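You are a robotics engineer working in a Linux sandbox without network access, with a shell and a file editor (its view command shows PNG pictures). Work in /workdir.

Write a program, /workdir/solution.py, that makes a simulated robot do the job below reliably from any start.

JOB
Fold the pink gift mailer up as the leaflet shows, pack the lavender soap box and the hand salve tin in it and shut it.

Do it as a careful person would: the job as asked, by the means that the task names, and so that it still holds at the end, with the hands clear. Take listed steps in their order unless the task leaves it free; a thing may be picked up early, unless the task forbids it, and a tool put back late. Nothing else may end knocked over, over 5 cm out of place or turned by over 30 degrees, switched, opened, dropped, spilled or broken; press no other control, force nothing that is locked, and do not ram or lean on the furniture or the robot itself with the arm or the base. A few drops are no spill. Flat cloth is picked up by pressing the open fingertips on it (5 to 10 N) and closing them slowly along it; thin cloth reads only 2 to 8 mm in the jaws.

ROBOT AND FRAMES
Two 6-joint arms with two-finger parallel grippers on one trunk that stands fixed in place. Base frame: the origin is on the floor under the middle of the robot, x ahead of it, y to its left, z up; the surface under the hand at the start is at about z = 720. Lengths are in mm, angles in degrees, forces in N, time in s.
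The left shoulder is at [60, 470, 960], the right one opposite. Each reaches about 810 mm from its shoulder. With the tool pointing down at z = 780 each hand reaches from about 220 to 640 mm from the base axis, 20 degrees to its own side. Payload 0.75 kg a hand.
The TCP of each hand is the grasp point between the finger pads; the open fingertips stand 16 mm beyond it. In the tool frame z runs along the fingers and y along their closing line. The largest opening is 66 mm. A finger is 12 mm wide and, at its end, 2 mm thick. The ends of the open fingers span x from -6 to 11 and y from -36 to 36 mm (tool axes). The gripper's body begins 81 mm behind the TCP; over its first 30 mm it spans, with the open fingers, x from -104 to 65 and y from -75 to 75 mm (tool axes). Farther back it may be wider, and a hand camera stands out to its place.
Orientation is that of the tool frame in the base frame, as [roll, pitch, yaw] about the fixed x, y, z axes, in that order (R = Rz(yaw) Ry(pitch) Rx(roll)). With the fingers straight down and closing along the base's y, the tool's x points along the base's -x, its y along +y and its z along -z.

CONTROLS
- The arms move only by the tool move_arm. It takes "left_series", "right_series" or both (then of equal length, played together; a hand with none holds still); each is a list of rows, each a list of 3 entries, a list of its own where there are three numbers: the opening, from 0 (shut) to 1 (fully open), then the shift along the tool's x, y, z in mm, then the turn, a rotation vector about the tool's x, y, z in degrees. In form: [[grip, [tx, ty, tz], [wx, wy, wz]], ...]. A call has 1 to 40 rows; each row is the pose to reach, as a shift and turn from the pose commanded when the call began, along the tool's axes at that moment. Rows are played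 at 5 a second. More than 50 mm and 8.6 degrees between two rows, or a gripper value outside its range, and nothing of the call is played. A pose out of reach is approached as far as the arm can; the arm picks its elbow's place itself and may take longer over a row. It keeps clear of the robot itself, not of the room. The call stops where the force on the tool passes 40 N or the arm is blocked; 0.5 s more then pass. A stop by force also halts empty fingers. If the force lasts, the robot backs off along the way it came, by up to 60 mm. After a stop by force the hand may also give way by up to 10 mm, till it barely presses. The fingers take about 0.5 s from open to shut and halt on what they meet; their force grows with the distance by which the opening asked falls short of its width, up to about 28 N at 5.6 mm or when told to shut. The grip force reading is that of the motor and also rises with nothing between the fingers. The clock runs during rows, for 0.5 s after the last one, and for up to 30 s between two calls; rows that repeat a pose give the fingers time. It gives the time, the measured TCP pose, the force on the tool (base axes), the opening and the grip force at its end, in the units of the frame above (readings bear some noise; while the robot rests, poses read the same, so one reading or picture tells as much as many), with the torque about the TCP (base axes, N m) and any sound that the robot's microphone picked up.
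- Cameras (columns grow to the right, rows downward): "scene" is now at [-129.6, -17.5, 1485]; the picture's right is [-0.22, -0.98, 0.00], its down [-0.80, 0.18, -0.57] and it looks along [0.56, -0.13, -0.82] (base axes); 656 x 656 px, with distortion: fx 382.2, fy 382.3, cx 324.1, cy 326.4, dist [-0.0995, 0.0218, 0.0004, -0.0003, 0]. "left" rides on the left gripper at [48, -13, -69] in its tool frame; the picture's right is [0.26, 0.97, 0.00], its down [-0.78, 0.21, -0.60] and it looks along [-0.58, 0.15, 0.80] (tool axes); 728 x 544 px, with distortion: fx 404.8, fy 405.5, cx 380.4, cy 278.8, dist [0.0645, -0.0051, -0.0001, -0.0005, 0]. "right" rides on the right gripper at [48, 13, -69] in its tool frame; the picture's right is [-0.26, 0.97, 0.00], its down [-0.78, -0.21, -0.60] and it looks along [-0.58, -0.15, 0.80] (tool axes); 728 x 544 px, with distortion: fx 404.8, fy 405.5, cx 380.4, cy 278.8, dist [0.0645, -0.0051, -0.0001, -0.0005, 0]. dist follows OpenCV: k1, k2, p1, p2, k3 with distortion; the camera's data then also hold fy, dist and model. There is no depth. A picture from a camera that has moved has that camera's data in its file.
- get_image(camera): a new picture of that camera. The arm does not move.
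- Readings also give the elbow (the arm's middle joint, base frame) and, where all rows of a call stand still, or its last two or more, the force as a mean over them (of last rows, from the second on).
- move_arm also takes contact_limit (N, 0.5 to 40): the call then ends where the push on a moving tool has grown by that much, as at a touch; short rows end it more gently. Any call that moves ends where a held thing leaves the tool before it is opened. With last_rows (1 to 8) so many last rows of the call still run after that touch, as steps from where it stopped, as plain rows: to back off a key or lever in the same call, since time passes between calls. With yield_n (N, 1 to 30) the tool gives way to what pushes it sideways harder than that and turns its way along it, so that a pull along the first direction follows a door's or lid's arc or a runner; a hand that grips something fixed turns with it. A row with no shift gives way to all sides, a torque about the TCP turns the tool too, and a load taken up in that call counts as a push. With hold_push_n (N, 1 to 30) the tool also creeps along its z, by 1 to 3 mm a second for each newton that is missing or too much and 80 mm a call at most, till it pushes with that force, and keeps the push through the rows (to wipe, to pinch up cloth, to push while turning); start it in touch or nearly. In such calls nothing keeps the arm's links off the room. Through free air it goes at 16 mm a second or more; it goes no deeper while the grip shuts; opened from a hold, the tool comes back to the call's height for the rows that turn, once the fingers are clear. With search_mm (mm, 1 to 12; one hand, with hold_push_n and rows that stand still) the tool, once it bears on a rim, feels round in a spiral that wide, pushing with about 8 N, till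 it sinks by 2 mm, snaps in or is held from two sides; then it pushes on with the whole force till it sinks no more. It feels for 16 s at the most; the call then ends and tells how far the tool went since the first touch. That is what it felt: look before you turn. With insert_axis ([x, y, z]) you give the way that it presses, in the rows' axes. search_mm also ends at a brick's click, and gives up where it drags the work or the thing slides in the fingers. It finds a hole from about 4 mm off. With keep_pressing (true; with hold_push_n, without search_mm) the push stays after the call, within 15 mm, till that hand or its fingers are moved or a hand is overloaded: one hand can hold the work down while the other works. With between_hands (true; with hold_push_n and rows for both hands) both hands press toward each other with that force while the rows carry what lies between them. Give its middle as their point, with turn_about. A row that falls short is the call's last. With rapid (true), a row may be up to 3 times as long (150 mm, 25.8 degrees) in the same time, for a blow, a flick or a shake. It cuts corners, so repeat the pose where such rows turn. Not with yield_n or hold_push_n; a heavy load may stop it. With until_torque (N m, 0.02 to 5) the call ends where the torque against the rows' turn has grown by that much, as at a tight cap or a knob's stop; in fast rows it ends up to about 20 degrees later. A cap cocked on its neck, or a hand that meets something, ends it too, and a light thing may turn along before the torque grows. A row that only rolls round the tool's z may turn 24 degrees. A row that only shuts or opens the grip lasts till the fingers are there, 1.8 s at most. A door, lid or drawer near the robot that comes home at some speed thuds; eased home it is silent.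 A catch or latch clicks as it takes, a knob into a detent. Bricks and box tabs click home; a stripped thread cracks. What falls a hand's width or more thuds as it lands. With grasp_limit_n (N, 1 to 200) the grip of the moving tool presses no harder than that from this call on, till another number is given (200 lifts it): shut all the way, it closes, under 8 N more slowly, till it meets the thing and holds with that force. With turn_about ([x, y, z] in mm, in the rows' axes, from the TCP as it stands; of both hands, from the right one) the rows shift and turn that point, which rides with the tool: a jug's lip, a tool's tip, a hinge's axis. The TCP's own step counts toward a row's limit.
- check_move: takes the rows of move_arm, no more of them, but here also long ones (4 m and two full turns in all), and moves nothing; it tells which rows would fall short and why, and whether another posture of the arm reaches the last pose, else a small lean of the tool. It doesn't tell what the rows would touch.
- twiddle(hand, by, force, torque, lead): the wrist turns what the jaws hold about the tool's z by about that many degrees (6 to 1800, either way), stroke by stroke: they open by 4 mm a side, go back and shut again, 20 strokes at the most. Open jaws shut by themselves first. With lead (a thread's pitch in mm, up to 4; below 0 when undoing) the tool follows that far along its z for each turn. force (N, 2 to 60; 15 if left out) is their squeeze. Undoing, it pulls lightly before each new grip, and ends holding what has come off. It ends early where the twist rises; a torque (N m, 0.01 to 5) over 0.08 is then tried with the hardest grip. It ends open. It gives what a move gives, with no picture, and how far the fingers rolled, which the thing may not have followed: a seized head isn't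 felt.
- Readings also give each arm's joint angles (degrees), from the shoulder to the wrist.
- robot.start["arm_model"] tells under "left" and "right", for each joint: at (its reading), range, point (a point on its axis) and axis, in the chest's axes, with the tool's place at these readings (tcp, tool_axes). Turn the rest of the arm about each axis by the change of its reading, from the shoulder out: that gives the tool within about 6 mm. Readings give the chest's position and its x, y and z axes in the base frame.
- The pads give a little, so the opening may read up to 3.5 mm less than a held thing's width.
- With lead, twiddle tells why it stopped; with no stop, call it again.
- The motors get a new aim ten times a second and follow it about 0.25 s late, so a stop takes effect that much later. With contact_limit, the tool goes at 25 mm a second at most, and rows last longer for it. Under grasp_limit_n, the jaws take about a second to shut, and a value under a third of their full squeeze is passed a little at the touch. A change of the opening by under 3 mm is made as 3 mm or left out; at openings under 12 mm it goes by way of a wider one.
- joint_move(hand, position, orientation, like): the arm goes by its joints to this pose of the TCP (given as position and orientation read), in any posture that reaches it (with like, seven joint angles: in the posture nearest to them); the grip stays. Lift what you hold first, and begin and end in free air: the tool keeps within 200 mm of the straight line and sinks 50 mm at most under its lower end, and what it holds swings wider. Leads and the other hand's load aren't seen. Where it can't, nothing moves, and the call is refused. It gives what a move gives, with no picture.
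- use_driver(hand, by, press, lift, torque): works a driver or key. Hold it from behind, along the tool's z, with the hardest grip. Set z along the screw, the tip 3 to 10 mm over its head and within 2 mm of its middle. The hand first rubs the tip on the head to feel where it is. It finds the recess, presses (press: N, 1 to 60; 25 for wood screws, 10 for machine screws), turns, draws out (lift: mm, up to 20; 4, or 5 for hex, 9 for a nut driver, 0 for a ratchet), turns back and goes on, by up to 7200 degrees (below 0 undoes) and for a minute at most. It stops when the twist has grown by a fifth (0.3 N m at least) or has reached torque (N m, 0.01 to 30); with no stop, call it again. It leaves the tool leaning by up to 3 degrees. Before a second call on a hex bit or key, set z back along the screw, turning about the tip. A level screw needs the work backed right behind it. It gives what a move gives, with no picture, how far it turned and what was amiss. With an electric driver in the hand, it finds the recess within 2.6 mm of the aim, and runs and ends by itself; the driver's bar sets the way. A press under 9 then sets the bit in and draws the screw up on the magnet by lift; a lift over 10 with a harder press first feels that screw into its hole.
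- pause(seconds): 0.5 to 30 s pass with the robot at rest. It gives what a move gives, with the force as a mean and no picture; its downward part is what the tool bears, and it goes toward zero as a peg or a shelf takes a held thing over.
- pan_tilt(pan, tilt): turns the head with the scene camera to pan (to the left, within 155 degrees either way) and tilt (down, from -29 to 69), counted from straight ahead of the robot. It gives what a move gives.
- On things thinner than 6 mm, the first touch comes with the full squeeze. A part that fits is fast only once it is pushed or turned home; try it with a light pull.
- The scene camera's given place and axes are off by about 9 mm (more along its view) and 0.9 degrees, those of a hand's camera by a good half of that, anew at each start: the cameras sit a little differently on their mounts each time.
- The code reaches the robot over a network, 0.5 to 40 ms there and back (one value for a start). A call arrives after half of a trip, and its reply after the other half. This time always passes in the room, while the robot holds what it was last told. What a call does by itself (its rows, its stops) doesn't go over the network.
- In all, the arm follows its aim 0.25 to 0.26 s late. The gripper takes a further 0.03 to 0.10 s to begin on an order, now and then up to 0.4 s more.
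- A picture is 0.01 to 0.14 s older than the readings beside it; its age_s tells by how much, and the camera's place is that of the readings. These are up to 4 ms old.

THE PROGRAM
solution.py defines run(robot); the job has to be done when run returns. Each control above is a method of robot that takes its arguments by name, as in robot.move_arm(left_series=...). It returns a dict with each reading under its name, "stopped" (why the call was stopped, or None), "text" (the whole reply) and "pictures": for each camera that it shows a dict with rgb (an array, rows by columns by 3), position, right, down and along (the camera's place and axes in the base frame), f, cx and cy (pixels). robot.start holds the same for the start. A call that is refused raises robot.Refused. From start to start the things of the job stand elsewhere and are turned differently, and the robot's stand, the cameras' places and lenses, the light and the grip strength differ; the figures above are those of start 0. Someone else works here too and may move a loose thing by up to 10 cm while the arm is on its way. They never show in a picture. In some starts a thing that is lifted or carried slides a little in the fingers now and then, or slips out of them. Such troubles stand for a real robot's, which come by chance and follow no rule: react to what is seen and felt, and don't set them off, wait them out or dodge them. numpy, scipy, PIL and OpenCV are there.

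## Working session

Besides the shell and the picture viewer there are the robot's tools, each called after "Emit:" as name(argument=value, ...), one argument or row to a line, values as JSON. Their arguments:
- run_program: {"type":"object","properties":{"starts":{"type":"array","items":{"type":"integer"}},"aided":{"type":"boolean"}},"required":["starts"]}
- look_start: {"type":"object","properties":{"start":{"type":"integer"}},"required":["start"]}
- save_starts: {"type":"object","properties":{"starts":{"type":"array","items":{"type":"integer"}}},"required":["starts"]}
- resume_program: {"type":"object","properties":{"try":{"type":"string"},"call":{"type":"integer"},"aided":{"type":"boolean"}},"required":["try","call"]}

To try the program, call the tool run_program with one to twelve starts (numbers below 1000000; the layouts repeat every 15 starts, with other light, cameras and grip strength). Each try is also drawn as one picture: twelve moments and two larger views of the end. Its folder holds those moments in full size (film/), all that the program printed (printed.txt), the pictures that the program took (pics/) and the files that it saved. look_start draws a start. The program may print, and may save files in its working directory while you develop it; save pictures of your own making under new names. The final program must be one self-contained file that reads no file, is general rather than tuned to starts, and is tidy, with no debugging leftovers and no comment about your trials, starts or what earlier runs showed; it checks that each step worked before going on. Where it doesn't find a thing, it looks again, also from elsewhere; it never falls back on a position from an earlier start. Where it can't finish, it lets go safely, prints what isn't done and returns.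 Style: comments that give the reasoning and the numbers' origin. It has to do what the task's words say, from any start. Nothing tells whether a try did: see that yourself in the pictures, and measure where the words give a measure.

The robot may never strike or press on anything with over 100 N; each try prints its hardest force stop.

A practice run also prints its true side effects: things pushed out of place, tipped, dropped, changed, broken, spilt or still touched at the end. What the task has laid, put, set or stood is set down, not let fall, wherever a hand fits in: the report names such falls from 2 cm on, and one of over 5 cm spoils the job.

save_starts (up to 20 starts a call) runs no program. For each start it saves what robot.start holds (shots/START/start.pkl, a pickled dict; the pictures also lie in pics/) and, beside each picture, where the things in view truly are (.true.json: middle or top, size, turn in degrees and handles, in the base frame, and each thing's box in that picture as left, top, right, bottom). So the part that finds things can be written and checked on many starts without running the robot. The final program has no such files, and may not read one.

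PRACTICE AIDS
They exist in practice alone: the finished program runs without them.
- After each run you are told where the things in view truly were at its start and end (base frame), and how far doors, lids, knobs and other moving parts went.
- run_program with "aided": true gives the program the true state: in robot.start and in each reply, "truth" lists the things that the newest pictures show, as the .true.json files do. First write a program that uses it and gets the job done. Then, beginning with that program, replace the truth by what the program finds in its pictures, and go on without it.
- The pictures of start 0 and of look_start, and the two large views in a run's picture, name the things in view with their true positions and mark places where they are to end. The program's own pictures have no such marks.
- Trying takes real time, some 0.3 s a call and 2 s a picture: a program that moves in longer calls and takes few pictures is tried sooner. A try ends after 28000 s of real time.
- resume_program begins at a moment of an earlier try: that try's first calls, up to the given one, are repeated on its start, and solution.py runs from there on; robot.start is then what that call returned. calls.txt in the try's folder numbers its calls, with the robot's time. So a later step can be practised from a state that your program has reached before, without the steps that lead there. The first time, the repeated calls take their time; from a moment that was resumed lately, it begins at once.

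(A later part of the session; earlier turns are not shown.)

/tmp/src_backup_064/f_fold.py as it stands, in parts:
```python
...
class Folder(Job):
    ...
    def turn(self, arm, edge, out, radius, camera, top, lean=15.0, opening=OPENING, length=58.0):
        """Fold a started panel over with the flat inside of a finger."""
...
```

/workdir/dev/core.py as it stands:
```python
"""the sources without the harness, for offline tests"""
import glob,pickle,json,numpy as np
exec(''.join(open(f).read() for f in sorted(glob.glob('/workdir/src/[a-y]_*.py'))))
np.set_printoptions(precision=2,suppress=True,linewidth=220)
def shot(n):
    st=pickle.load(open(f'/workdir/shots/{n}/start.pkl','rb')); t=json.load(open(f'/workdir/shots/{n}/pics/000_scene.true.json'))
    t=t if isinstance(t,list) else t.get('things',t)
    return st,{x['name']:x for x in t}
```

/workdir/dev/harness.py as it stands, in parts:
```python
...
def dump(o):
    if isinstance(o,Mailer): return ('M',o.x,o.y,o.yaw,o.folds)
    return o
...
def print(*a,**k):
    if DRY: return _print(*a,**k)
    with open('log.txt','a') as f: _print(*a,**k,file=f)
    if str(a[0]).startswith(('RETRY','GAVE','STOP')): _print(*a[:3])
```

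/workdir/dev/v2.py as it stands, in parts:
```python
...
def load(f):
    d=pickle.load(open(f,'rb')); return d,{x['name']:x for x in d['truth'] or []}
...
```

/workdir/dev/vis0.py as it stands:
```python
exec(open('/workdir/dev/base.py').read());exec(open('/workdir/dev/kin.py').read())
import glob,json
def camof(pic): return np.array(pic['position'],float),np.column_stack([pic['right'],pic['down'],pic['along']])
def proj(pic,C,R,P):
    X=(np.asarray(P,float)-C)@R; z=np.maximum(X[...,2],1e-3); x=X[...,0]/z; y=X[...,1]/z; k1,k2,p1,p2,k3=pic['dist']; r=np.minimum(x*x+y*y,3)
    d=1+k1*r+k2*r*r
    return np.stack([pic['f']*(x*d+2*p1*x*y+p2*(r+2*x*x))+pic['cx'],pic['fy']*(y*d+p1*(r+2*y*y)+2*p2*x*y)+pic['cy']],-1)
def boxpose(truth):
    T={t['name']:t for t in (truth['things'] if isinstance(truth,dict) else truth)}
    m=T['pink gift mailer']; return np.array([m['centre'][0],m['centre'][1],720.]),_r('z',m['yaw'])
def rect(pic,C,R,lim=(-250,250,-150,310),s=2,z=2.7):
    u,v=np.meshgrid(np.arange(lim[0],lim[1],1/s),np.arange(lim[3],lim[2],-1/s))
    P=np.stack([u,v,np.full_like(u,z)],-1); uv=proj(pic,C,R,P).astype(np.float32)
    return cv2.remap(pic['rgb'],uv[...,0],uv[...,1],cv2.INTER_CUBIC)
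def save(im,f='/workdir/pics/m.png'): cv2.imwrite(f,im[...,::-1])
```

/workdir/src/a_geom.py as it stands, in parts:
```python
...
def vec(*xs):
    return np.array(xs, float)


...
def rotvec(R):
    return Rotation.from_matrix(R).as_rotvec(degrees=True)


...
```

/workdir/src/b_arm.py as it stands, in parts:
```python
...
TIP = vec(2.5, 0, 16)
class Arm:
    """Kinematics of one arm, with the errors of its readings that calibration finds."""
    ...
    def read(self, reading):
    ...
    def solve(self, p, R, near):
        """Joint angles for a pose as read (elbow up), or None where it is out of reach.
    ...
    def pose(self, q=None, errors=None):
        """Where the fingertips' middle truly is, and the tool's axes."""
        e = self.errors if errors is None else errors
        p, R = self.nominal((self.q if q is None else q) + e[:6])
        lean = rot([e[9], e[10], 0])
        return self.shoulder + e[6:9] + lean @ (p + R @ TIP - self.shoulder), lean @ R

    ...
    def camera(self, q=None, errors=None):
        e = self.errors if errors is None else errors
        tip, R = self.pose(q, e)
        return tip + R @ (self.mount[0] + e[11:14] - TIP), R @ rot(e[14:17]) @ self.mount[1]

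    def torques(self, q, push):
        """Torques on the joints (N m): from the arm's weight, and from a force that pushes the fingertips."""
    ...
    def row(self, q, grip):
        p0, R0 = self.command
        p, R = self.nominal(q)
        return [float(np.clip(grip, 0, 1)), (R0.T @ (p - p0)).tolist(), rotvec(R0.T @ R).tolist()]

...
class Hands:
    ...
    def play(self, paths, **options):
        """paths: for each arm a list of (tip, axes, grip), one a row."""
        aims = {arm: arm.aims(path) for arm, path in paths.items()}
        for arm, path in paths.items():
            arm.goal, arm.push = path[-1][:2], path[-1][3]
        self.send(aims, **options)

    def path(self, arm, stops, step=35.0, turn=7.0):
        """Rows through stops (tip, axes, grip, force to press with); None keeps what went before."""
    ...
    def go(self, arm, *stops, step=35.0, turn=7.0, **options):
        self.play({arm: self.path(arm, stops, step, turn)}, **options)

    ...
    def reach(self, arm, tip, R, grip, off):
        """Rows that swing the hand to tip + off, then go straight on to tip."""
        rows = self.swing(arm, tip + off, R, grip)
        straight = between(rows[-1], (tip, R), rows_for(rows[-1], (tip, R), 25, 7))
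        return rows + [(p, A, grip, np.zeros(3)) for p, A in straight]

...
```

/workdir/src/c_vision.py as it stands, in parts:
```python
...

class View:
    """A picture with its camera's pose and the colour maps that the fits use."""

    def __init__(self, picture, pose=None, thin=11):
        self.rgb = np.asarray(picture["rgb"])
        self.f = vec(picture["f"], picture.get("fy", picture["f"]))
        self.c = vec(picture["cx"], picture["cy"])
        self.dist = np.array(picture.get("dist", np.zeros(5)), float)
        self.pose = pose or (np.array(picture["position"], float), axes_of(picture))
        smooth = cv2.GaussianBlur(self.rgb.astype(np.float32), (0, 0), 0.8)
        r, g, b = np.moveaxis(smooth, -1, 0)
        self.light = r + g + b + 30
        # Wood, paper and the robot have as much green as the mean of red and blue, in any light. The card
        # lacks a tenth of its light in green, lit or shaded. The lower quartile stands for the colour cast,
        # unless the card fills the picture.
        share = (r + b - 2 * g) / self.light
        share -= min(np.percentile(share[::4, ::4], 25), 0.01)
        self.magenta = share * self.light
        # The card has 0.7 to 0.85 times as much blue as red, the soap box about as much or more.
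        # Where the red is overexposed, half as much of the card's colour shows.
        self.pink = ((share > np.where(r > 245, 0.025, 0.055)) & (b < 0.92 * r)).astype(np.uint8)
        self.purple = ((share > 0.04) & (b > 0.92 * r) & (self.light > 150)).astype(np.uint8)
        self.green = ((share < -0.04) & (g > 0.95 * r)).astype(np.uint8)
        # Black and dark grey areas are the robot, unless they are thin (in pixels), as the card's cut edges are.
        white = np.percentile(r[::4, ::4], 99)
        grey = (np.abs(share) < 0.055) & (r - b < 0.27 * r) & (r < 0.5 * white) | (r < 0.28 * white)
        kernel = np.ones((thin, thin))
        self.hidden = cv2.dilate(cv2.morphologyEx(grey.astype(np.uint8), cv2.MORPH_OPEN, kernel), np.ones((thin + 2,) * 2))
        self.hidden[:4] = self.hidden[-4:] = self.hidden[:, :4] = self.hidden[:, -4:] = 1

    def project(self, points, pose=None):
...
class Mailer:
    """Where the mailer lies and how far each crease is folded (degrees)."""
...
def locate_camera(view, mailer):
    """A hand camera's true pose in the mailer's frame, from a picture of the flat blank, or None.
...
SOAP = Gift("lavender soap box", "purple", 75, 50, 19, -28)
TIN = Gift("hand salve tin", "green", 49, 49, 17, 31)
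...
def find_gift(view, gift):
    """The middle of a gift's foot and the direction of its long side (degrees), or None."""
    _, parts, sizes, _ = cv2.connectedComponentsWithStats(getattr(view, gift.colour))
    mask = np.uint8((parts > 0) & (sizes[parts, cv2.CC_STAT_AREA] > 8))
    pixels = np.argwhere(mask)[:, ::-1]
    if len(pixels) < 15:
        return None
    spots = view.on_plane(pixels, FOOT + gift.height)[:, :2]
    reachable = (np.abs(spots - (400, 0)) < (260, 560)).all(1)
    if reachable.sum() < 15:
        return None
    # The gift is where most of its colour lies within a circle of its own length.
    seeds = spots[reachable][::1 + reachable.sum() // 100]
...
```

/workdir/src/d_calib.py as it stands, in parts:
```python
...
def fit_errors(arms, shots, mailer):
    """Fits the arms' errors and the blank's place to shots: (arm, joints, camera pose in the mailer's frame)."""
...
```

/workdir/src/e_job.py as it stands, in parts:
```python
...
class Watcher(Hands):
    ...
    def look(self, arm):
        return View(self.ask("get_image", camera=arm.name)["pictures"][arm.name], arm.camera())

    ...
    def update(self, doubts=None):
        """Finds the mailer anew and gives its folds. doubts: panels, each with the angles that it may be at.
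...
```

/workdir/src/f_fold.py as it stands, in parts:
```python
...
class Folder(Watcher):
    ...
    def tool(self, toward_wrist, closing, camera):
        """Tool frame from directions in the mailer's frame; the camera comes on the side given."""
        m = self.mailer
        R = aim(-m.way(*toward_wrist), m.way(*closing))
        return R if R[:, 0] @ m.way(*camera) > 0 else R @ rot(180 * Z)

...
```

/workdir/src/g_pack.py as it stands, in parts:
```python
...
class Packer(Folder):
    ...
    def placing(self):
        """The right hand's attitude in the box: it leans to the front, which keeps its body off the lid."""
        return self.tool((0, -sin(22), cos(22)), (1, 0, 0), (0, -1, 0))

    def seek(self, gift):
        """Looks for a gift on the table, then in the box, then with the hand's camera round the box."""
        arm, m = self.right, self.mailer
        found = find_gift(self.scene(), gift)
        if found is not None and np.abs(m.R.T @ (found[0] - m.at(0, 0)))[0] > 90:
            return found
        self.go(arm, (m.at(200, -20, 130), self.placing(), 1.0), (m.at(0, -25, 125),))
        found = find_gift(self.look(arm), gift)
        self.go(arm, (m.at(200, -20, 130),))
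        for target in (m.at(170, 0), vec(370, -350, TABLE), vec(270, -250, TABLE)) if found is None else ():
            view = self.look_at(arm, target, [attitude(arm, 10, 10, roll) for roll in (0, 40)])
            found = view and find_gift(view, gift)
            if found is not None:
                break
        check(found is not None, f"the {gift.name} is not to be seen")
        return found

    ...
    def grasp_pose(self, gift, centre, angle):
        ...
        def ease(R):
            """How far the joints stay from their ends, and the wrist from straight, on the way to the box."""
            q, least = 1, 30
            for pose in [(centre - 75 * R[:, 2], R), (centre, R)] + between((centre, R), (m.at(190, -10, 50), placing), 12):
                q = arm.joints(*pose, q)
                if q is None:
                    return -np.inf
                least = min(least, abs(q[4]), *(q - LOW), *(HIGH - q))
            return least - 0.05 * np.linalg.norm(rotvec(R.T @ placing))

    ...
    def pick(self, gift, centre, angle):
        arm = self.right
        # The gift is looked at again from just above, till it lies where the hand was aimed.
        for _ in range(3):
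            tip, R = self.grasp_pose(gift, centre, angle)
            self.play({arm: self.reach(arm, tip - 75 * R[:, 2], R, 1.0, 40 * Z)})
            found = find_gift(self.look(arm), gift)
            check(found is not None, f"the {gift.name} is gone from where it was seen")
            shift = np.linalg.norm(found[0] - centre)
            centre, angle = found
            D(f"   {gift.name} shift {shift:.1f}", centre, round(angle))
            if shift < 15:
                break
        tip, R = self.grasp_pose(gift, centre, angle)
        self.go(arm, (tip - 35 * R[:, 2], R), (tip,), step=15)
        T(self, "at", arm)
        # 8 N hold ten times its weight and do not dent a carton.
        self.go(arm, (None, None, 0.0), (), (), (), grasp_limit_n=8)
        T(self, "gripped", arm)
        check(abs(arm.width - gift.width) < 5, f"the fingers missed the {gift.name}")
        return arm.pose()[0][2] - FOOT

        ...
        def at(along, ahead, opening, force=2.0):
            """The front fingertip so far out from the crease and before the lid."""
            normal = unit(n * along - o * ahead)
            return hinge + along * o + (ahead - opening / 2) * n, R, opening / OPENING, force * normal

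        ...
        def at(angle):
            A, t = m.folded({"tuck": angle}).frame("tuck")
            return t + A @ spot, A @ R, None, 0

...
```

View /tmp/c.png

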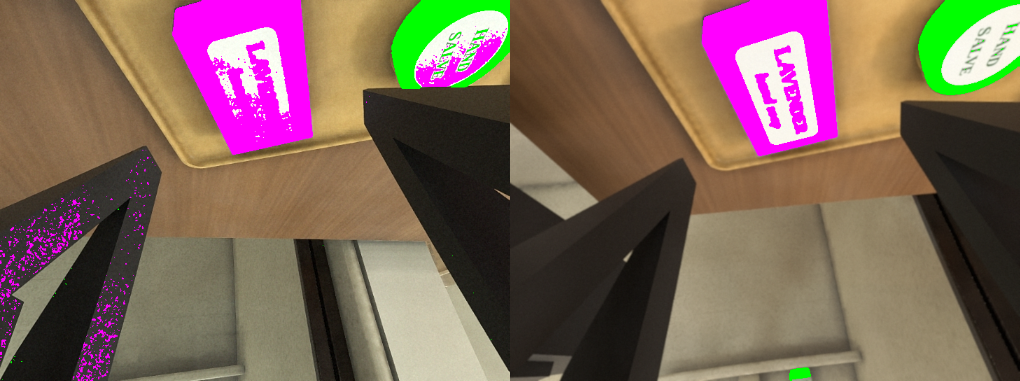

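```bash
cd /workdir && python3 - <<'E'
p='src/c_vision.py'; s=open(p).read()
def rep(a,b):
    global s
    assert s.count(a)==1,(s.count(a),a); s=s.replace(a,b)
rep('''        self.purple = ((share > 0.04) & (b > 0.92 * r) & (self.light > 150)).astype(np.uint8)
        self.green = ((share < -0.04) & (g > 0.95 * r)).astype(np.uint8)
''','''        # The gifts' colours lie farther from grey than any cast takes a white label: a tenth of the light against 0.03.
        self.purple = ((b - g > 0.05 * self.light) & (r > g) & (b > 0.92 * r) & (self.light > 150)).astype(np.uint8)
        self.green = ((g - np.maximum(r, b) > 0.04 * self.light) & (self.light > 120)).astype(np.uint8)
''')
open(p,'w').write(s)
E
cat > dev/v10.py <<'E'
exec(open('/workdir/dev/core.py').read())
import os,sys
out=[]
for n in sorted(int(x) for x in os.listdir('/workdir/shots')):
    st,t=shot(n); v=View(st['pictures']['scene'],thin=3); row=[n]
    for g in (SOAP,TIN):
        if g.name not in t: row.append('-'); continue
        f=find_gift(v,g); c=np.array(t[g.name]['centre'])
        row.append(None if f is None else (tuple((f[0]-c)[:2].round().astype(int).tolist()),round((f[1]-t[g.name]['yaw']+90)%180-90) if g is SOAP else ''))
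    out.append(row)
print(out)
for f in sorted(glob.glob('/workdir/runs/0[6-9]*/p*_right.pkl')):
    if int(os.path.basename(f)[1:4])<200: continue
    d=pickle.load(open(f,'rb')); t={x['name']:x for x in d['truth'] or []}; v=View(d['pic'],d['pose']); row=[]
    for g in (SOAP,TIN):
        r=find_gift(v,g)
        if g.name in t or r is not None: row.append((g.colour,None if r is None else (r[0]-t[g.name]['centre'])[:2].round().tolist() if g.name in t else 'FALSE?'))
    if row: print(f[14:-10],row)
E
ls shots; python3 dev/v10.py | head -50
```

```text
0
1
10
11
12
13
14
2
3
4
5
6
7
8
9
[[0, ((-4, -1), -1), ((-5, 0), '')], [1, ((-1, -7), 3), ((-5, -6), '')], [2, ((-10, 2), 0), None], [3, ((1, -7), -2), ((1, -6), '')], [4, ((-3, 9), -1), None], [5, ((5, -9), 1), ((4, -8), '')], [6, ((5, 21), 1), ((1, 23), '')], [7, ((20, -7), 4), ((17, -5), '')], [8, ((-5, 3), 1), ((-3, 5), '')], [9, ((-4, 9), 0), ((-8, 6), '')], [10, ((-24, 6), -5), None], [11, ((2, 27), 0), ((2, 29), '')], [12, ((-1, 7), -32), None], [13, ((13, -13), 0), None], [14, ((-6, 22), -13), None]]
068_start3/p227 [('purple', [-1.0, 1.0]), ('green', [-1.0, 1.0])]
068_start3/p238 [('purple', [0.0, 3.0]), ('green', None)]
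068_start3/p244 [('purple', None), ('green', [0.0, 1.0])]
068_start3/p255 [('purple', [2.0, 4.0]), ('green', [-1.0, 3.0])]
080_start0/p232 [('purple', [-0.0, -5.0]), ('green', [-2.0, -8.0])]
080_start0/p243 [('purple', None), ('green', None)]
080_start0/p246 [('purple', None), ('green', None)]
080_start0/p248 [('purple', None), ('green', [-0.0, -6.0])]
080_start0/p250 [('purple', None), ('green', None)]
080_start0/p260 [('purple', None), ('green', None)]
080_start0/p263 [('purple', None), ('green', None)]
080_start0/p265 [('purple', None), ('green', [-0.0, -6.0])]
080_start0/p267 [('purple', None), ('green', None)]
080_start0/p277 [('purple', None), ('green', None)]
080_start0/p280 [('purple', None), ('green', None)]
080_start0/p282 [('purple', None), ('green', [-0.0, -5.0])]
080_start0/p284 [('purple', None), ('green', None)]
080_start0/p294 [('purple', None), ('green', None)]
080_start0/p297 [('purple', None), ('green', None)]
080_start0/p299 [('purple', None), ('green', [-0.0, -6.0])]
080_start0/p301 [('purple', None), ('green', None)]
080_start6/p240 [('purple', [4.0, 4.0]), ('green', [5.0, 6.0])]
080_start6/p250 [('purple', [4.0, 4.0]), ('green', [5.0, 6.0])]
080_start6/p260 [('purple', [4.0, 5.0]), ('green', [5.0, 6.0])]
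080_start6/p270 [('purple', [4.0, 4.0]), ('green', [5.0, 6.0])]
```

```bash
cd /workdir && grep -n -A9 "see \[41" runs/080_start1/log.txt | sed -n 1,16p | cut -c1-230; grep calibrated runs/080_start*/log.txt | cut -c1-420
```

```text
runs/080_start0/log.txt:calibrated 13 13 [0.2 0.3 0.3 0.2 0.2 0.1 0.4 0.5 0.5 0.2 0.7 0.3 0.3] [ 1.1 -0.1 -0.5 -1.4 -2.3  0.8 -0.7 -1.3  0.3  0.2  0.4  4.6 -3.5 -8.9  0.2 -0.3 -0. ] [ 0.3  0.1 -0.3 -3.2  1.1 -4.2  0.7  1.3  1.2 -0.2  0.2 -3.1 -5.3  8.1 -0.1 -0.2 -0.1]
runs/080_start1/log.txt:calibrated 12 12 [3.8 1.1 0.4 0.3 1.4 0.2 5.5 0.6 0.7 0.4 1.  0.2] [-0.2 -0.5  0.2  0.9  1.7 -0.6  1.7 -1.9  0.2  0.2  0.2  1.5  0.6  0.9 -0.1 -0.3  0. ] [ 1.5 -0.8  0.4 -4.2  0.  -2.7 -1.7  1.9 -1.1 -0.5  0.3 -1.7 -2.4  3.4  0.1 -0.2 -0.1]
runs/080_start4/log.txt:calibrated 12 12 [1.6 0.5 0.3 0.3 0.2 0.2 1.8 0.7 0.2 0.3 0.9 0.1] [ 0.4 -0.4  0.2 -2.9  2.7  3.5  0.8 -1.1  0.9  0.4  0.3 -2.8  5.7  5.4 -0.2 -0.5 -0.2] [ 1.2 -0.7 -0.3 -1.  -0.8 -1.1 -0.8  1.1 -1.  -0.3  0.7  1.   5.3 -0.1 -0.3 -0.3 -0.1]
runs/080_start6/log.txt:calibrated 12 12 [0.2 0.2 0.2 0.1 0.3 0.  0.3 0.1 0.2 0.2 0.2 0.1] [ 0.7  0.   0.1 -4.   0.3 -1.5 -1.  -1.1 -0.2  0.3 -0.2 -5.7 -1.   2.6  0.2 -0.1  0.1] [-0.4  0.2 -0.9  2.6  0.1 -1.4  1.   1.1 -0.6  0.1  0.2 -8.5  2.   6.  -0.3 -0.5 -0.1]
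```

```bash
cd /workdir && cut -c1-210 runs/080_start1/log.txt | sed -n 2,34p; cat dev/errmodel.py | head -40
```

```text
[33] DONE finding the mailer: | off [0. 0.] 0.0
MARK cal call 33 t 44.3
   see [295.2  -4.4 -65.3] 1.00 {'back': 0, 'right back ear': 1} err [-0.1  0.1 -0. ]
   see [304.9  16.2 -84.7] 1.00 {'back': 0} err [-0.   0.2  0.1]
   see [301.6  19.1 -87.6] 1.00 {'back': 0} err [0.  0.  0.3]
   see [301.6  19.1 -87.6] 1.00 {'back': 0} err [-0.   0.2  0.2]
[52] nipped: rbe=1 | off [0. 0.3] -0.3 | r miss [ 1 -0 0] F [-1 0 12] w 66 f+/back:-0 f-/right back ear:-2
[53] tilted: rbe=38 | off [0. 0.3] -0.3 | r miss [-1 1 0] F [ 4 -3 16] w 61 f+/back:1 f-/right back ear:-1
   see [301.9  18.9 -87.5] 1.00 {'back': 0, 'right back ear': 16} err [-0.1 -0.1  0.4]
   see [348.4   9.2 -92.1] 0.99 {'back': 0} err [-0.2  0.1  0.1]
MARK moved call 63 t 124.3
   see [348.8   8.5 -92. ] 1.00 {'back': 0} err [-0.1  0.   0.2]
[70] under: rbe=26 | off [ 0. -0.3] -0.2 | r miss [-6 -2 3] F [ 0 1 -2] w 33 f-/right back ear:-2
[72] pinched: B=6 lid=-7 rbe=50 | off [ 0. -0.3] 0.4 | r miss [-1 2 -2] F [-6 6 -1] w 5 f+/right back ear:1 f-/right back ear:-2 | l miss [ 1 0 -0] F [ 1 1 12] w 0
[77] rolled: F=1 B=140 lid=-1 rbe=-44 lfe=1 lbe=-7 | off [ 10.8 -11.4] 6.7 tilt 1 z 723.0 | r miss [ 6 11 2] F [ 0 4 -2] w 2 f+/right back ear:-3
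[78] pressed: B=141 lbe=-10 | off [ 10.9 -12.9] 6.0 | r miss [ 8 8 -1] F [ 4 -0 17] w 2 f+/right back ear:-1 f-/right back ear:0
   see [336.4  -1.5 -85.4] 0.97 {'back': 83} err [ 0.2 -0.5  0.6]
[85] DONE the back wall: B=82 rbe=-0 lbe=-1 | off [-0.5 -0.2] -0.6
MARK back call 85 t 182.3
   see [336.1  -1.6 -85.4] 0.96 {'back': 83, 'front': 8} err [-0.  -0.7  0.6]
   see [405.4  15.1 -88.9] 0.96 {'back': 79} err [-1.5  0.   0.2]
   see [405.2  15.3 -88.9] 0.95 {'back': 79} err [-1.8  0.2  0.2]
[99] nipped: B=80 | off [0.2 1.9] -0.2 | r miss [-1 1 0] F [-1 0 12] w 64 f+/floor:0 f-/front:-3 f-/table:1
[100] tilted: F=0 | off [0.2 1.9] -0.2 | r miss [ 2 7 -6] F [-3 1 8] w 40 f+/floor:1 f+/front:1
RETRY 102 the fingers slid over the card's edge [('raise_front', 1125), ('nip', 1019), ('check', 57)]
[102] failed: | off [0.2 1.1] -0.4
MARK fail1 call 102 t 231.0
   see [405.6  15.4 -89.3] 0.96 {'back': 80, 'front': 1} err [-0.6  0.3  0.1]
   see [405.6  15.6 -89.3] 0.94 {'back': 80} err [-0.7  0.3  0.1]
[120] nipped: tuck=-1 | off [0.1 0.7] -0.2 | r miss [0 1 0] F [-1 0 10] w 66 f+/floor:0 f-/front:-2
[121] tilted: | off [0.1 0.7] -0.2 | r miss [ 3 6 -5] F [-0 1 10] w 41 f+/floor:1 f+/front:1
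RETRY 123 the fingers slid over the card's edge [('raise_front', 1125), ('nip', 1019), ('check', 57)]
[123] failed: | off [-0.1 0.7] -0.2
exec(open('/workdir/dev/vis0.py').read())
from scipy.optimize import least_squares
np.set_printoptions(precision=2)
def axes(h,q):
    p,R,(S,E,W),Rs=fk(h,q,True); s=SIDE[h]
    return [S,S,E,W,W,W],[np.array([0,0,-s]),Rs[0][:,1],Rs[0][:,1],-s*Rs[2][:,0],Rs[3][:,1],-s*Rs[4][:,0]],p,R,(S,E,W)
def tau(h,q):
    O,A,p,R,(S,E,W)=axes(h,q)
    M=[(0.79,S+(E-S)*.7,1),(0.32,E+(W-E)*.35,2),(0.41,E+(W-E)*.85,3),(0.115,W+R[:,2]*45,4),(0.6,p+R@[-12,0,-100],5)]
    return np.array([sum(m*np.cross((c-O[j])/1000,[0,0,-9.81])@A[j] for m,c,l in M if l>=j) for j in range(6)])
if __name__=='__main__':
  for run in ('007_start12','007_start5'):
    for h in ('left','right'):
        D=[d for d in pickle.load(open(f'runs/{run}/cal.pk','rb')) if d['h']==h and d['k']>140]
        for d in D:
            d['q']=q6(d['last'],h); d['t']=tau(h,d['q']); p=np.array(d['last'][h+'_position']);R=rpy(d['last'][h+'_orientation']); d['q']=ik(h,p,R,d['q'])
            d['c']=R.T@(d['C0']-p); d['Rc']=R.T@d['R0']
        for name,use in (('off',[1,0,0,0]),('off+comp',[1,1,0,0]),('off+comp+bl',[1,1,1,0]),('off+comp+base',[1,1,0,1]),('all',[1,1,1,1])):
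            def f(x,prior=True):
                r=[]
                for d in D:
                    q=d['q']+x[6:12]+use[1]*x[12:18]*d['t']+use[2]*x[18:24]*np.tanh(d['t']/.05); p,R=fk(h,q)
                    if use[3]: B=rv([x[27],x[28],0]); S=np.array([60,470*SIDE[h],960]); p=S+B@(p-S)+x[24:27]; R=B@R
                    C=p+R@(d['c']+x[:3]); Rc=R@rv(x[3:6])@d['Rc']; dR=d['R']@Rc.T
                    tip=p+R[:,2]*16
                    r.append(np.r_[d['C']+dR@(tip-C)-tip,vr(dR)*3])
                r=np.array(r)
                return np.r_[r.ravel(),x[:3]*.1,x[3:6]*1.0,x[6:]*.1] if prior else r
            s=least_squares(f,np.zeros(29),loss='soft_l1'); r=f(s.x,False); x=s.x
            print(run,h,name,'rms',r.std(0)/[1,1,1,3,3,3],'cam',x[:6],'off',x[6:12],*(['comp',x[13:18]] if use[1] else []),*(['bl',x[19:24]] if use[2] else []),*(['base',x[24:]] if use[3] else []))
  print(np.array([d['t'] for d in D[:6]]))
```

```bash
cd /workdir && cat > /tmp/g2.py <<'E'
exec(open('/workdir/dev/core.py').read())
ims=[]
for n in (2,4,10,12,13,14):
    st,t=shot(n); v=View(st['pictures']['scene'],thin=3); x,y=v.project(np.array(t[TIN.name]['centre'])).astype(int)
    im=v.rgb[...,::-1].copy(); a=im[y-30:y+40,x-35:x+35].copy(); im[v.purple>0]=(255,0,255); im[v.green>0]=(0,255,0); ims.append(cv2.resize(np.vstack([a,im[y-30:y+40,x-35:x+35]]),None,fx=2.4,fy=2.4,interpolation=0))
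cv2.imwrite('/tmp/c.png',np.hstack(ims))
E
python3 /tmp/g2.py
```

```text
(no output)
```

View /tmp/c.png

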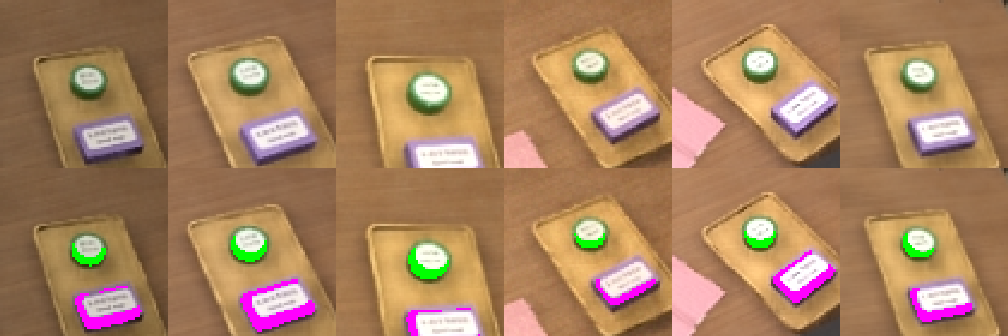

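```bash
cd /workdir && python3 - <<'E'
p='src/c_vision.py'; s=open(p).read()
def rep(a,b):
    global s
    assert s.count(a)==1,(s.count(a),a); s=s.replace(a,b)
rep('''        # The gifts' colours lie farther from grey than any cast takes a white label: a tenth of the light against 0.03.
        self.purple = ((b - g > 0.05 * self.light) & (r > g) & (b > 0.92 * r) & (self.light > 150)).astype(np.uint8)
        self.green = ((g - np.maximum(r, b) > 0.04 * self.light) & (self.light > 120)).astype(np.uint8)
''','''        # A gift's colour is faint on thin, blurred rims, and elsewhere farther from grey than any cast takes white.
        self.purple = patches((share > 0.04) & (b > 0.92 * r) & (b > 1.05 * g), (b - g > 0.06 * self.light) & (b > 80))
        self.green = patches((share < -0.04) & (g > 0.95 * r), (g - np.maximum(r, b) > 0.04 * self.light) & (g > 50))
''')
rep('''        # unless the card fills the picture.
        share = (r + b - 2 * g) / self.light
        share -= min(np.percentile(share[::4, ::4], 25), 0.01)
''','''        # within limits, since card or tray may fill the picture.
        share = (r + b - 2 * g) / self.light
        share -= np.clip(np.percentile(share[::4, ::4], 25), -0.035, 0.01)
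''')
rep('''class View:
''','''def patches(faint, strong):
    """Those connected areas of a faint colour that have it strongly in five pixels or more."""
    count, parts = cv2.connectedComponents(np.uint8(faint))
    return np.uint8(np.bincount(parts[faint & strong], minlength=count)[parts] >= 5)


class View:
''')
rep('''    _, parts, sizes, _ = cv2.connectedComponentsWithStats(getattr(view, gift.colour))
    mask = np.uint8((parts > 0) & (sizes[parts, cv2.CC_STAT_AREA] > 8))
''','''    mask = getattr(view, gift.colour)
''')
open(p,'w').write(s)
p='src/g_pack.py'; s=open(p).read()
rep('''        self.go(arm, (m.at(200, -20, 130), self.placing(), 1.0), (m.at(0, -25, 125),))
        found = find_gift(self.look(arm), gift)
        self.go(arm, (m.at(200, -20, 130),))
''','''        # With the fingers straight down the camera looks over the front wall, and the hand's body clears the lid.
        self.go(arm, (m.at(200, -35, 155), self.tool(Z, X, -Y), 1.0), (m.at(0, -35, 155),))
        found = find_gift(self.look(arm), gift)
        self.go(arm, (m.at(200, -35, 155),))
''')
rep('''            self.play({arm: self.reach(arm, tip - 75 * R[:, 2], R, 1.0, 40 * Z)})
''','''            self.play({arm: self.reach(arm, tip + R @ vec(15, 0, -85), R, 1.0, 30 * Z)})
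''')
rep('''[(centre - 75 * R[:, 2], R), (centre, R)]''','''[(centre + R @ vec(15, 0, -85), R), (centre, R)]''')
open(p,'w').write(s)
E
python3 dev/v10.py | grep -v 080_start0/p2[5-9]; cat > /tmp/g3.py <<'E'
exec(open('/workdir/dev/core.py').read())
o=[]
for n in range(15):
    st,t=shot(n); row=[]
    for c in ('scene','left','right'):
        r,g,b=np.moveaxis(cv2.GaussianBlur(st['pictures'][c]['rgb'].astype(np.float32),(0,0),.8),-1,0); row.append(round(float(np.percentile((r+b-2*g)/(r+g+b+30),25))*1000))
    o.append(row)
print(o)
E
python3 /tmp/g3.py
```

```text
[[0, ((-4, 0), 1), ((-5, 0), '')], [1, ((-1, -8), 0), ((-1, -7), '')], [2, ((-13, 2), -1), ((-13, 2), '')], [3, ((-1, -4), -1), ((1, -7), '')], [4, ((-4, 9), -3), ((-1, 8), '')], [5, ((4, -8), 0), ((4, -8), '')], [6, ((5, 20), 0), ((4, 21), '')], [7, ((19, -7), 1), ((19, -6), '')], [8, ((-4, 4), 1), ((-4, 6), '')], [9, ((-4, 4), 0), ((-6, 6), '')], [10, ((-24, 2), -1), ((-28, 2), '')], [11, ((1, 27), 1), ((2, 27), '')], [12, ((9, -6), 2), ((13, -8), '')], [13, ((12, -12), -1), ((14, -11), '')], [14, ((-2, 13), 0), ((-1, 12), '')]]
068_start3/p227 [('purple', [-1.0, 1.0]), ('green', [-2.0, 1.0])]
068_start3/p238 [('purple', [0.0, 3.0]), ('green', None)]
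068_start3/p244 [('purple', None), ('green', [0.0, 1.0])]
068_start3/p255 [('purple', [2.0, 4.0]), ('green', [-1.0, 4.0])]
080_start0/p232 [('purple', [-0.0, -5.0]), ('green', [-2.0, -8.0])]
080_start0/p243 [('purple', None), ('green', None)]
080_start0/p246 [('purple', None), ('green', None)]
080_start0/p248 [('purple', None), ('green', [-1.0, -6.0])]
080_start0/p301 [('purple', None), ('green', None)]
080_start6/p240 [('purple', [4.0, 5.0]), ('green', [5.0, 5.0])]
080_start6/p250 [('purple', [4.0, 5.0]), ('green', [5.0, 6.0])]
080_start6/p260 [('purple', [4.0, 5.0]), ('green', [5.0, 6.0])]
080_start6/p270 [('purple', [4.0, 4.0]), ('green', [5.0, 6.0])]
[[-11, 5, -19], [-18, 15, 3], [-23, 8, -20], [-4, 26, 12], [-2, 23, 2], [-9, 16, -13], [-29, -4, -26], [-21, 10, -22], [-7, -3, -21], [-20, 9, 0], [-16, -12, -32], [-10, 11, -6], [-21, 18, -11], [-4, 10, -11], [-19, 14, -9]]
```

```bash
cd /workdir && grep -H calibrated runs/*/printed.txt runs/*/log.txt | sed 's/printed.txt//; s/log.txt//; s/runs\///' | cut -d']' -f1 | cut -c1-130; cat > dev/c1.py <<'E'
"""collect survey shots: q and camera pose in the mailer's frame"""
exec(open('/workdir/dev/core.py').read())
import os,re,sys
out=pickle.load(open('/workdir/dev/survey.pk','rb')) if os.path.exists('/workdir/dev/survey.pk') else {}
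for run in sorted(glob.glob('/workdir/runs/0[6-9]*')+glob.glob('/workdir/runs/1*')):
    name=os.path.basename(run)
    if name in out or not os.path.exists(run+'/state_cal.pk'): continue
    n,st,arms=pickle.load(open(run+'/state_cal.pk','rb')); A={}
    for d in arms: a=Arm.__new__(Arm); a.__dict__.update(d); A[a.name]=a
    m=Mailer(*st['mailer'][1:]); shots=[]
    for f in sorted(glob.glob(run+'/p0*_left.pkl')+glob.glob(run+'/p0*_right.pkl')):
        if int(os.path.basename(f)[1:4])>n: continue
        d=pickle.load(open(f,'rb')); a=A[d['cam']]; tip,R,_=d['hands'][d['cam']=='right']; q=a.solve(tip-R@TIP,R,1)
        v=View(d['pic'],a.camera(q)); p=locate_camera(v,m)
        if p: shots.append((a.name,q,p,d['pic'].get('age_s')))
    out[name]=(arms,m.place,shots); print(name,len(shots))
pickle.dump(out,open('/workdir/dev/survey.pk','wb'))
E
python3 dev/c1.py
```

```text
008_start12/:calibrated [0.2 0.2 0.2 0.1 0.1 0.2 0.2 0.1 0.1 0.2 0.3 0.2
011_start12/:calibrated [0.1 0.1 0.1 0.1 0.2 0.3 0.3 0.3 0.2 0.3 0.2 0.1
011_start5/:calibrated [0.2 0.1 0.1 0.2 0.3 0.4 0.4 0.2 0.3 0.2 0.2 0.3
012_start12/:calibrated [0.2 0.2 0.1 0.2 0.1 0.2 0.4 0.2 0.2 0.3 0.1 0.1
020_start5/:calibrated [0.5 0.3 0.3 0.1 0.5 0.1 0.4 0.2 0.2 0.3 0.1 0.2
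062_start2/:calibrated [0.3 0.1 0.1 0.1 0.2 0.3 0.3 0.2 0.1 0.1 0.2 0.2
066_start0/:calibrated 10 [0.1 0.3 0.4 0.4 0.2 0.2 0.3 0.3 0.7 0.5
067_start0/:calibrated 13 13 [0.3 0.3 0.3 0.4 0.3 0.1 1.  1.  0.3 0.4 0.8 0.3 0.5
067_start3/:calibrated 13 13 [1.2 0.7 0.2 0.4 0.6 0.3 3.  0.4 0.6 0.3 0.5 0.5 0.3
068_start0/:calibrated 13 13 [0.2 0.4 0.3 0.2 0.3 0.2 0.5 0.5 0.2 0.2 0.7 0.4 0.2
068_start3/:calibrated 13 13 [1.5 0.9 0.2 0.3 0.6 0.2 3.4 0.2 1.3 0.2 0.4 0.8 0.2
080_start0/:calibrated 13 13 [0.2 0.3 0.3 0.2 0.2 0.1 0.4 0.5 0.5 0.2 0.7 0.3 0.3
080_start1/:calibrated 12 12 [3.8 1.1 0.4 0.3 1.4 0.2 5.5 0.6 0.7 0.4 1.  0.2
080_start4/:calibrated 12 12 [1.6 0.5 0.3 0.3 0.2 0.2 1.8 0.7 0.2 0.3 0.9 0.1
080_start6/:calibrated 12 12 [0.2 0.2 0.2 0.1 0.3 0.  0.3 0.1 0.2 0.2 0.2 0.1
062_start2 12
066_start0 26
067_start0 13
067_start3 13
068_start0 13
068_start3 13
080_start0 13
080_start1 12
080_start4 12
080_start6 12
```

```bash
cd /workdir && cat > dev/c2.py <<'E'
exec(open('/workdir/dev/core.py').read())
import sys
np.set_printoptions(precision=1)
S=pickle.load(open('/workdir/dev/survey.pk','rb'))
for name in sys.argv[1:]:
    arms,place,shots=S[name]; A={}
    for d in arms: a=Arm.__new__(Arm); a.bearing=np.zeros(3); a.__dict__.update(d); A[a.name]=a
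    keep=[s for i,s in enumerate(shots) if i and shots[i-1][0]==s[0]]
    m,miss=fit_errors(list(A.values()),[(A[s[0]],s[1],s[2]) for s in keep],Mailer(*place)); print(name,miss,[a.errors[:6] for a in A.values()])
    for i,(h,q,(C,R),age) in enumerate(shots):
        a=A[h]; tip,(c,B)=a.pose(q)[0],a.camera(q); turn=m.R@R@B.T
        def f(x):
            c,B=a.camera(q+x); return np.r_[(m.at(*C)-c)/.5,rotvec(m.R@R@B.T)/.1,x*.3]
        print(' ',h[0],q.round(),'tip',m.at(*C)+turn@(tip-c)-tip,'cam',m.at(*C)-c,'rot',rotvec(turn),'dq',least_squares(f,np.zeros(6)).x,'tau',a.torques(q,np.zeros(3))[0][3:].round(2).tolist())
E
python3 dev/c2.py 080_start1 068_start3
```

```text
080_start1 [0.6 0.3 0.5 1.1 0.7 0.3 0.3 0.3 0.8 0.6] [array([-0.2, -0.4,  0.2,  1. ,  1.7, -0.6]), array([ 1.6, -0.7,  0.5, -4.1, -0.1, -2.7])]
  l [50. 36. 80. 31. 66. 33.] tip [1.8 3.8 1.3] cam [1.4 3.7 1.3] rot [ 0.  -0.2  0.2] dq [-0.4 -0.6  0.7 -0.2 -0.2 -0.2] tau [-0.23, -0.0, 0.02]
  l [ 42.  28. 107.  66.  48.  17.] tip [-0.2 -0.4  0.4] cam [-0.1 -0.2  0.3] rot [-0.1 -0.1 -0.5] dq [ 0.   0.1 -0.2 -0.2  0.3 -0.2] tau [-0.27, -0.17, 0.04]
  l [ 29.  36. 102.  53.  63. -85.] tip [ 0.1  0.2 -0.1] cam [-0.4  0.2  0.1] rot [0.2 0.1 0.4] dq [-0.  -0.1  0.2  0.1 -0.2  0.3] tau [-0.33, -0.3, 0.04]
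  l [ 54.  21. 111.   8.  26. -80.] tip [-0.2  0.4  0.2] cam [-0.7  0.2  0.4] rot [0.2 0.2 0.6] dq [ 0.1 -0.  -0.1 -0.5  0.3  1.1] tau [-0.08, 0.24, -0.02]
  l [ 61.  37.  74.  -2.  73. -28.] tip [-0.  -0.8 -0.9] cam [-0.1 -0.4 -1. ] rot [-0.2 -0.1 -0.1] dq [ 0.   0.   0.1  0.  -0.3 -0. ] tau [-0.01, 0.02, -0.0]
  l [63. 38. 71.  5. 73. 32.] tip [0.5 0.4 0.2] cam [0.5 0.7 0.2] rot [-0.1 -0.  -0.2] dq [-0.1 -0.1  0.1 -0.  -0.  -0.3] tau [-0.01, 0.03, 0.0]
  r [49. 34. 84. 31. 65. 31.] tip [ 2.4 -5.3  1.8] cam [ 1.9 -5.   1.8] rot [-0.2 -0.3 -0.2] dq [-0.5 -0.7  0.8 -0.4 -0.1 -0.1] tau [-0.22, -0.01, 0.02]
  r [ 40.  27. 109.  66.  48.  15.] tip [-0.   0.1  0.3] cam [ 0.1 -0.2  0.1] rot [ 0.1 -0.2  0.7] dq [-0.   0.1 -0.3 -0.3  0.3 -0.3] tau [-0.27, -0.18, 0.04]
  r [ 28.  36. 103.  53.  63. -86.] tip [-0.2 -0.  -0.3] cam [-0.7 -0.  -0.1] rot [-0.2  0.1 -0.4] dq [ 0.  -0.1  0.2  0.1 -0.3  0.3] tau [-0.33, -0.31, 0.04]
  r [ 53.  20. 113.   9.  25. -82.] tip [ 0.2 -0.2 -0. ] cam [-0.1 -0.1  0.1] rot [-0.1  0.3 -0.5] dq [-0.   0.1 -0.2 -0.2  0.4  0.8] tau [-0.08, 0.24, -0.02]
  r [ 61.  36.  77.  -2.  72. -29.] tip [-0.4  0.6 -0.3] cam [-0.5  0.4 -0.4] rot [ 0.1 -0.1  0. ] dq [ 0.1 -0.   0.1 -0.1 -0.2  0.1] tau [-0.01, 0.01, 0.0]
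  r [63. 36. 75.  5. 71. 31.] tip [ 0.4 -0.4  0.3] cam [ 0.5 -0.6  0.3] rot [0.  0.  0.3] dq [-0.1 -0.1  0.1  0.   0.  -0.3] tau [-0.01, 0.03, 0.0]
068_start3 [0.4 0.2 0.3 0.5 0.5 0.3 0.9 0.3 0.5 0.7 0.5] [array([-0.5, -1. ,  0.1,  2.4,  0.5,  0.5]), array([-0.8,  0.1,  0.3,  3. , -0.3,  2.9])]
  l [50. 38. 76. 30. 68. 34.] tip [ 0.8  1.9 -0.2] cam [ 0.7  2.  -0.2] rot [-0.1 -0.   0.1] dq [-0.2 -0.2  0.5  0.1 -0.2 -0.3] tau [-0.23, 0.0, 0.02]
  l [ 42.  30. 104.  65.  49.  19.] tip [-0.2 -0.3  0.2] cam [ 0.  -0.1  0.1] rot [-0.1 -0.2 -0.7] dq [-0.   0.2 -0.4 -0.4  0.5 -0.2] tau [-0.28, -0.15, 0.04]
  l [ 30.  38.  99.  53.  63. -83.] tip [ 0.1  0.2 -0.1] cam [-0.3  0.2  0. ] rot [0.1 0.1 0.3] dq [-0.  -0.   0.1  0.1 -0.1  0.2] tau [-0.34, -0.29, 0.04]
  l [ 54.  23. 109.   8.  26. -80.] tip [-0.1  0.2  0.1] cam [-0.6  0.2  0.2] rot [0.2 0.2 0.6] dq [ 0.1  0.  -0.1 -0.5  0.3  1.2] tau [-0.08, 0.25, -0.02]
  l [ 61.  39.  69.  -3.  75. -28.] tip [-0.1 -0.4 -0.4] cam [-0.3 -0.2 -0.5] rot [-0.1 -0.2 -0.1] dq [ 0.1 -0.1  0.2 -0.1 -0.3  0. ] tau [-0.01, 0.02, -0.0]
  l [63. 41. 67.  5. 75. 32.] tip [0.4 0.3 0.2] cam [0.5 0.5 0.1] rot [-0.1  0.  -0.2] dq [-0.1 -0.1  0.1  0.1 -0.1 -0.3] tau [-0.01, 0.03, 0.0]
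  r [48. 34. 84. 31. 65. 30.] tip [ 0.9 -3.6  0.2] cam [ 0.4 -3.2  0.2] rot [-0.2 -0.2 -0.2] dq [-0.2 -0.5  0.7 -0.3 -0.2 -0. ] tau [-0.22, -0.01, 0.02]
  r [ 49.  66.  23.  25. 100. 105.] tip [ 0.1 -0.2 -0.1] cam [-0.  -0.4 -0.1] rot [ 0.1 -0.  -0. ] dq [-0.  -0.4  0.9 -0.  -0.5 -0.3] tau [-0.21, -0.1, -0.02]
  r [ 39.  27. 109.  66.  50.  15.] tip [-0.4  0.6  0.4] cam [-0.3  0.5  0.4] rot [0.1 0.  0.1] dq [ 0.1  0.  -0.1  0.   0.1  0. ] tau [-0.28, -0.18, 0.04]
  r [ 26.  36. 103.  52.  64. -86.] tip [ 0.3 -0.1 -0.1] cam [-0.3 -0.1  0.1] rot [-0.1  0.1 -0.4] dq [-0.  -0.1  0.2  0.1 -0.3  0.3] tau [-0.33, -0.31, 0.04]
  r [ 51.  19. 115.  11.  24. -85.] tip [-0.2 -0.4 -0.1] cam [-0.3 -0.1  0.2] rot [-0.3  0.2 -0.3] dq [ 0.   0.  -0.2 -0.6  0.4  0.9] tau [-0.08, 0.23, -0.02]
  r [ 60.  34.  79.  -3.  71. -29.] tip [-0.1  0.7 -0.1] cam [-0.1  0.2 -0.3] rot [ 0.3 -0.1  0.2] dq [ 0.  -0.1  0.2  0.  -0.3 -0.2] tau [-0.01, 0.01, -0.0]
  r [62. 35. 77.  5. 70. 30.] tip [ 0.3 -0.3  0.1] cam [ 0.1 -0.4  0. ] rot [-0.  -0.2  0.2] dq [ 0.  -0.1  0.1 -0.2 -0.1 -0.1] tau [-0.01, 0.03, 0.0]
```

```bash
cd /workdir && cut -c1-200 runs/080_start4/log.txt | sed -n '19,100p' | grep -v -E "^MARK|nipped" | awk 'NR<=14 || NR>=26' | head -52
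```

```text
[85] DONE the back wall: F=1 B=82 rbe=0 lbe=-1 | off [0.1 0. ] 0.1
   see [343.8   0.6 -88.6] 0.96 {'back': 83, 'front': 3} err [-0.1  0.1 -0.1]
   see [405.9  14.7 -89.7] 0.98 {'back': 80} err [-0.9  0.8  0. ]
   see [405.9  14.8 -89.7] 0.97 {'back': 80} err [-0.9  0.9  0.1]
[100] tilted: F=0 | off [0.9 0.9] -0.1 | r miss [-0 7 -3] F [-1 -1 10] w 49 f+/floor:1
[105] 48: F=1 | off [0.7 2.1] 0.1 | r miss [2 7 4] F [ 0 -1 -3] w 66 | l miss [ 1 1 -0] F [ 1 -0 20] w 65 f+/left outer:1 f-/left outer:0 f+/left top:0 f-/left top:0
[108] pressed: | off [0.5 2.1] 0.3 | r miss [ 15 -1 -22] F [ 6 -1 8] w 32 f-/floor:-0
   see [407.6  14.8 -89.4] 0.94 {'back': 80, 'front': 2} err [-0.5  0.9  0.2]
RETRY 112 the front wall does not stand [('raise_front', 1145), ('check', 57)]
[112] failed: tuck=-1 | off [0.9 0.5] -0.2
   see [407.7  14.7 -89.4] 0.92 {'back': 80, 'front': 2} err [-0.4  0.9  0.2]
   see [407.6  14.8 -89.4] 0.94 {'back': 80} err [-0.3  1.1  0.1]
[131] tilted: F=35 | off [1.1 0.4] -0.1 | r miss [0 0 0] F [ 3 -5 17] w 63 f+/floor:1 f-/front:-1
[136] 48: F=32 lO=-2 lT=10 | off [-0.7 1.2] 0.1 tilt 8 z 745.0 | r miss [-6 -8 1] F [-4 -1 -4] w 66 | l miss [-1 1 -1] F [ 0 -4 20] w 66
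   see [410.   13.6 -88.8] 0.98 {'back': 75} err [-0.6  0.6  0.1]
[165] left back ear: lbe=159 | off [0.5 0.6] -0.1 | l miss [-1 0 -0] F [-2 -3 2] w 0
   see [410.2  13.8 -88.9] 0.98 {'back': 75} err [-0.3  0.6  0.1]
[169] left front ear: F=83 lfe=163 lbe=80 | off [0.6 0.4] -0.1 | l miss [ 4 -6 -0] F [ 0 2 -0] w 0 f+/left front ear:0
   see [410.1  14.  -88.9] 0.99 {'back': 75, 'left back ear': 82, 'left front ear': 85} err [-0.3  0.8  0.1]
[173] DONE the left ears: lfe=83 | off [0.8 0.3] -0.1
   see [410.1  14.1 -89. ] 0.99 {'back': 74, 'right outer': 1, 'right top': 0, 'right inner': -1} err [-0.4  0.9  0. ]
   see [400.7  16.  -89.3] 0.98 {'back': 75} err [-0.1  0.9 -0. ]
   see [400.8  16.1 -89.3] 0.98 {'back': 75} err [ 0.1  0.9 -0. ]
[189] tilted: rT=11 rI=23 | off [0.9 0.3] 0.3 | r miss [1 1 1] F [ 4 -2 18] w 64 f-/right back ear:-5 f-/right front ear:-7 f-/right outer:0 f-/right top:0 f+/right inner:-2
RETRY 197 joint_move was refused: it found no way there; nothing moved [('roll_side', 1329), ('start_side', 1260), ('bend_wrist', 342), ('set_joints', 261), ('call', 254), ('ask', 249)]
[197] failed: rT=0 rI=8 | off [1.4 0.1] 0.2
   see [380.6  14.9 -88.2] 0.98 {'back': 73, 'right outer': 0, 'right top': 4, 'right inner': 4} err [-0.5  0.4  0.1]
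   see [404.1  15.3 -89.5] 0.99 {'back': 73} err [-0.4  0.8  0. ]
   see [404.3  15.2 -89.5] 0.99 {'back': 73} err [-0.2  0.7  0. ]
[218] tilted: rT=9 rI=34 | off [0.7 0.2] -0.0 | r miss [0 1 0] F [ 5 -2 17] w 62 f-/right back ear:-4 f-/right front ear:-7 f-/right outer:0 f-/right top:0 f+/right inner:-2
   see [404.   15.3 -89.5] 0.99 {'back': 73} err [-0.6  0.8 -0. ]
[230] under: rO=2 rT=6 rI=26 | off [0.4 0.8] 0.1 | r miss [-3 -2 3] F [ 1 2 -2] w 0 f+/right inner:-1
[232] astride: rfe=94 rbe=92 rO=91 rT=17 rI=66 | off [0.4 0.8] 0.1 | r miss [-1 2 2] F [ 4 -2 4] w 57 f-/right outer:0 f+/right inner:0
[236] ear held: F=92 rfe=90 rbe=91 lfe=90 rI=70 | off [-1.1 1.1] -0.0 | l miss [-2 -2 -2] F [-4 -3 7] w 3 f-/left front ear:-2
[240] ear held: F=91 B=86 rbe=90 lfe=83 lbe=73 rT=15 rI=72 | off [-1.2 1.2] -1.2 | l miss [-4 4 -1] F [-0 3 5] w 2 f+/left back ear:1 f-/left back ear:-1 f-/left front ear:-1
[241] curl 22: rT=18 rI=137 | off [-1.5 0.6] -1.3 | r miss [-3 2 4] F [ 2 -1 3] w 27 f-/right outer:-1
   MSG 242 stopped in row 3 (right hand): the held thing left the tool; the commanded pose is now the measured one
[245] squeezed: lfe=82 lbe=71 rT=58 rI=122 lO=1 | off [ 3.7 -2.4] -1.3 tilt 2 z 724.0 | r miss [ 1 -1 -0] F [-5 3 -4] w 8 f-/right front ear:1 f-/right outer:-2 f-/right top:-1
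[247] slid: rT=60 rI=119 | off [ 3.5 -3.9] -1.4 | r miss [ 2 -2 -4] F [ 1 -2 8] w 9 f-/right outer:-1 f+/right inner:1
[250] seated: F=89 rfe=86 rbe=86 lbe=67 rO=51 rT=32 rI=88 | off [6.9 4.8] 3.3 | r miss [0 2 2] F [-4 5 17] w 0 f+/right inner:1 f-/right inner:1
   see [410.4  10.3 -86.6] 0.94 {'back': 82, 'right outer': 47, 'right top': 50, 'right inner': 59} err [-0.4  0.7  0.2]
RETRY 255 the right wall does not stand [('roll_side', 1346), ('check', 57)]
[255] failed: B=82 rbe=84 lbe=68 rI=74 | off [0.8 0.3] -0.2
   see [410.3  10.1 -86.6] 0.94 {'back': 82, 'right outer': 47, 'right top': 50, 'right inner': 59} err [-0.5  0.6  0.3]
   press left h 8.7 slant -5.2 F [ 4.  -2.8  2. ]
   see [409.3  11.1 -86.6] 0.97 {'back': 83} err [0.5 0.4 0.3]
[268] astride: B=79 rbe=87 rO=81 rI=82 | off [-0.6 -0.5] -0.3 | r miss [1 1 0] F [ 3 -4 4] w 53 f-/right outer:0 f+/right inner:-1
[272] ear held: F=92 lfe=89 | off [-0.3 1.7] -0.6 | l miss [-2 8 8] F [-3 -4 6] w 3 f-/left front ear:-2
[276] ear held: F=90 B=92 rbe=89 lfe=83 lbe=75 rO=80 rI=84 | off [-0.6 3.6] -1.7 | l miss [ 0 12 12] F [-0 0 8] w 3 f+/left back ear:1 f-/left back ear:-1
   MSG 277 stopped in row 8 (right hand): the held thing left the tool; the commanded pose is now the measured one
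[279] curl 22: rO=88 rI=134 rW=12 | off [-3.6 6.7] -1.5 | r miss [-7 10 19] F [ 5 -5 18] w 35 f-/right front ear:-0 f-/right outer:-1 f-/right top:1
[281] squeezed: B=89 rbe=90 lbe=73 rO=90 rI=128 rW=5 | off [2.3 0.4] -1.5 | r miss [-1 4 9] F [-1 1 3] w 11 f-/right front ear:-2 f-/right outer:-1 f-/right top:-0 f+/right inner:-3
```

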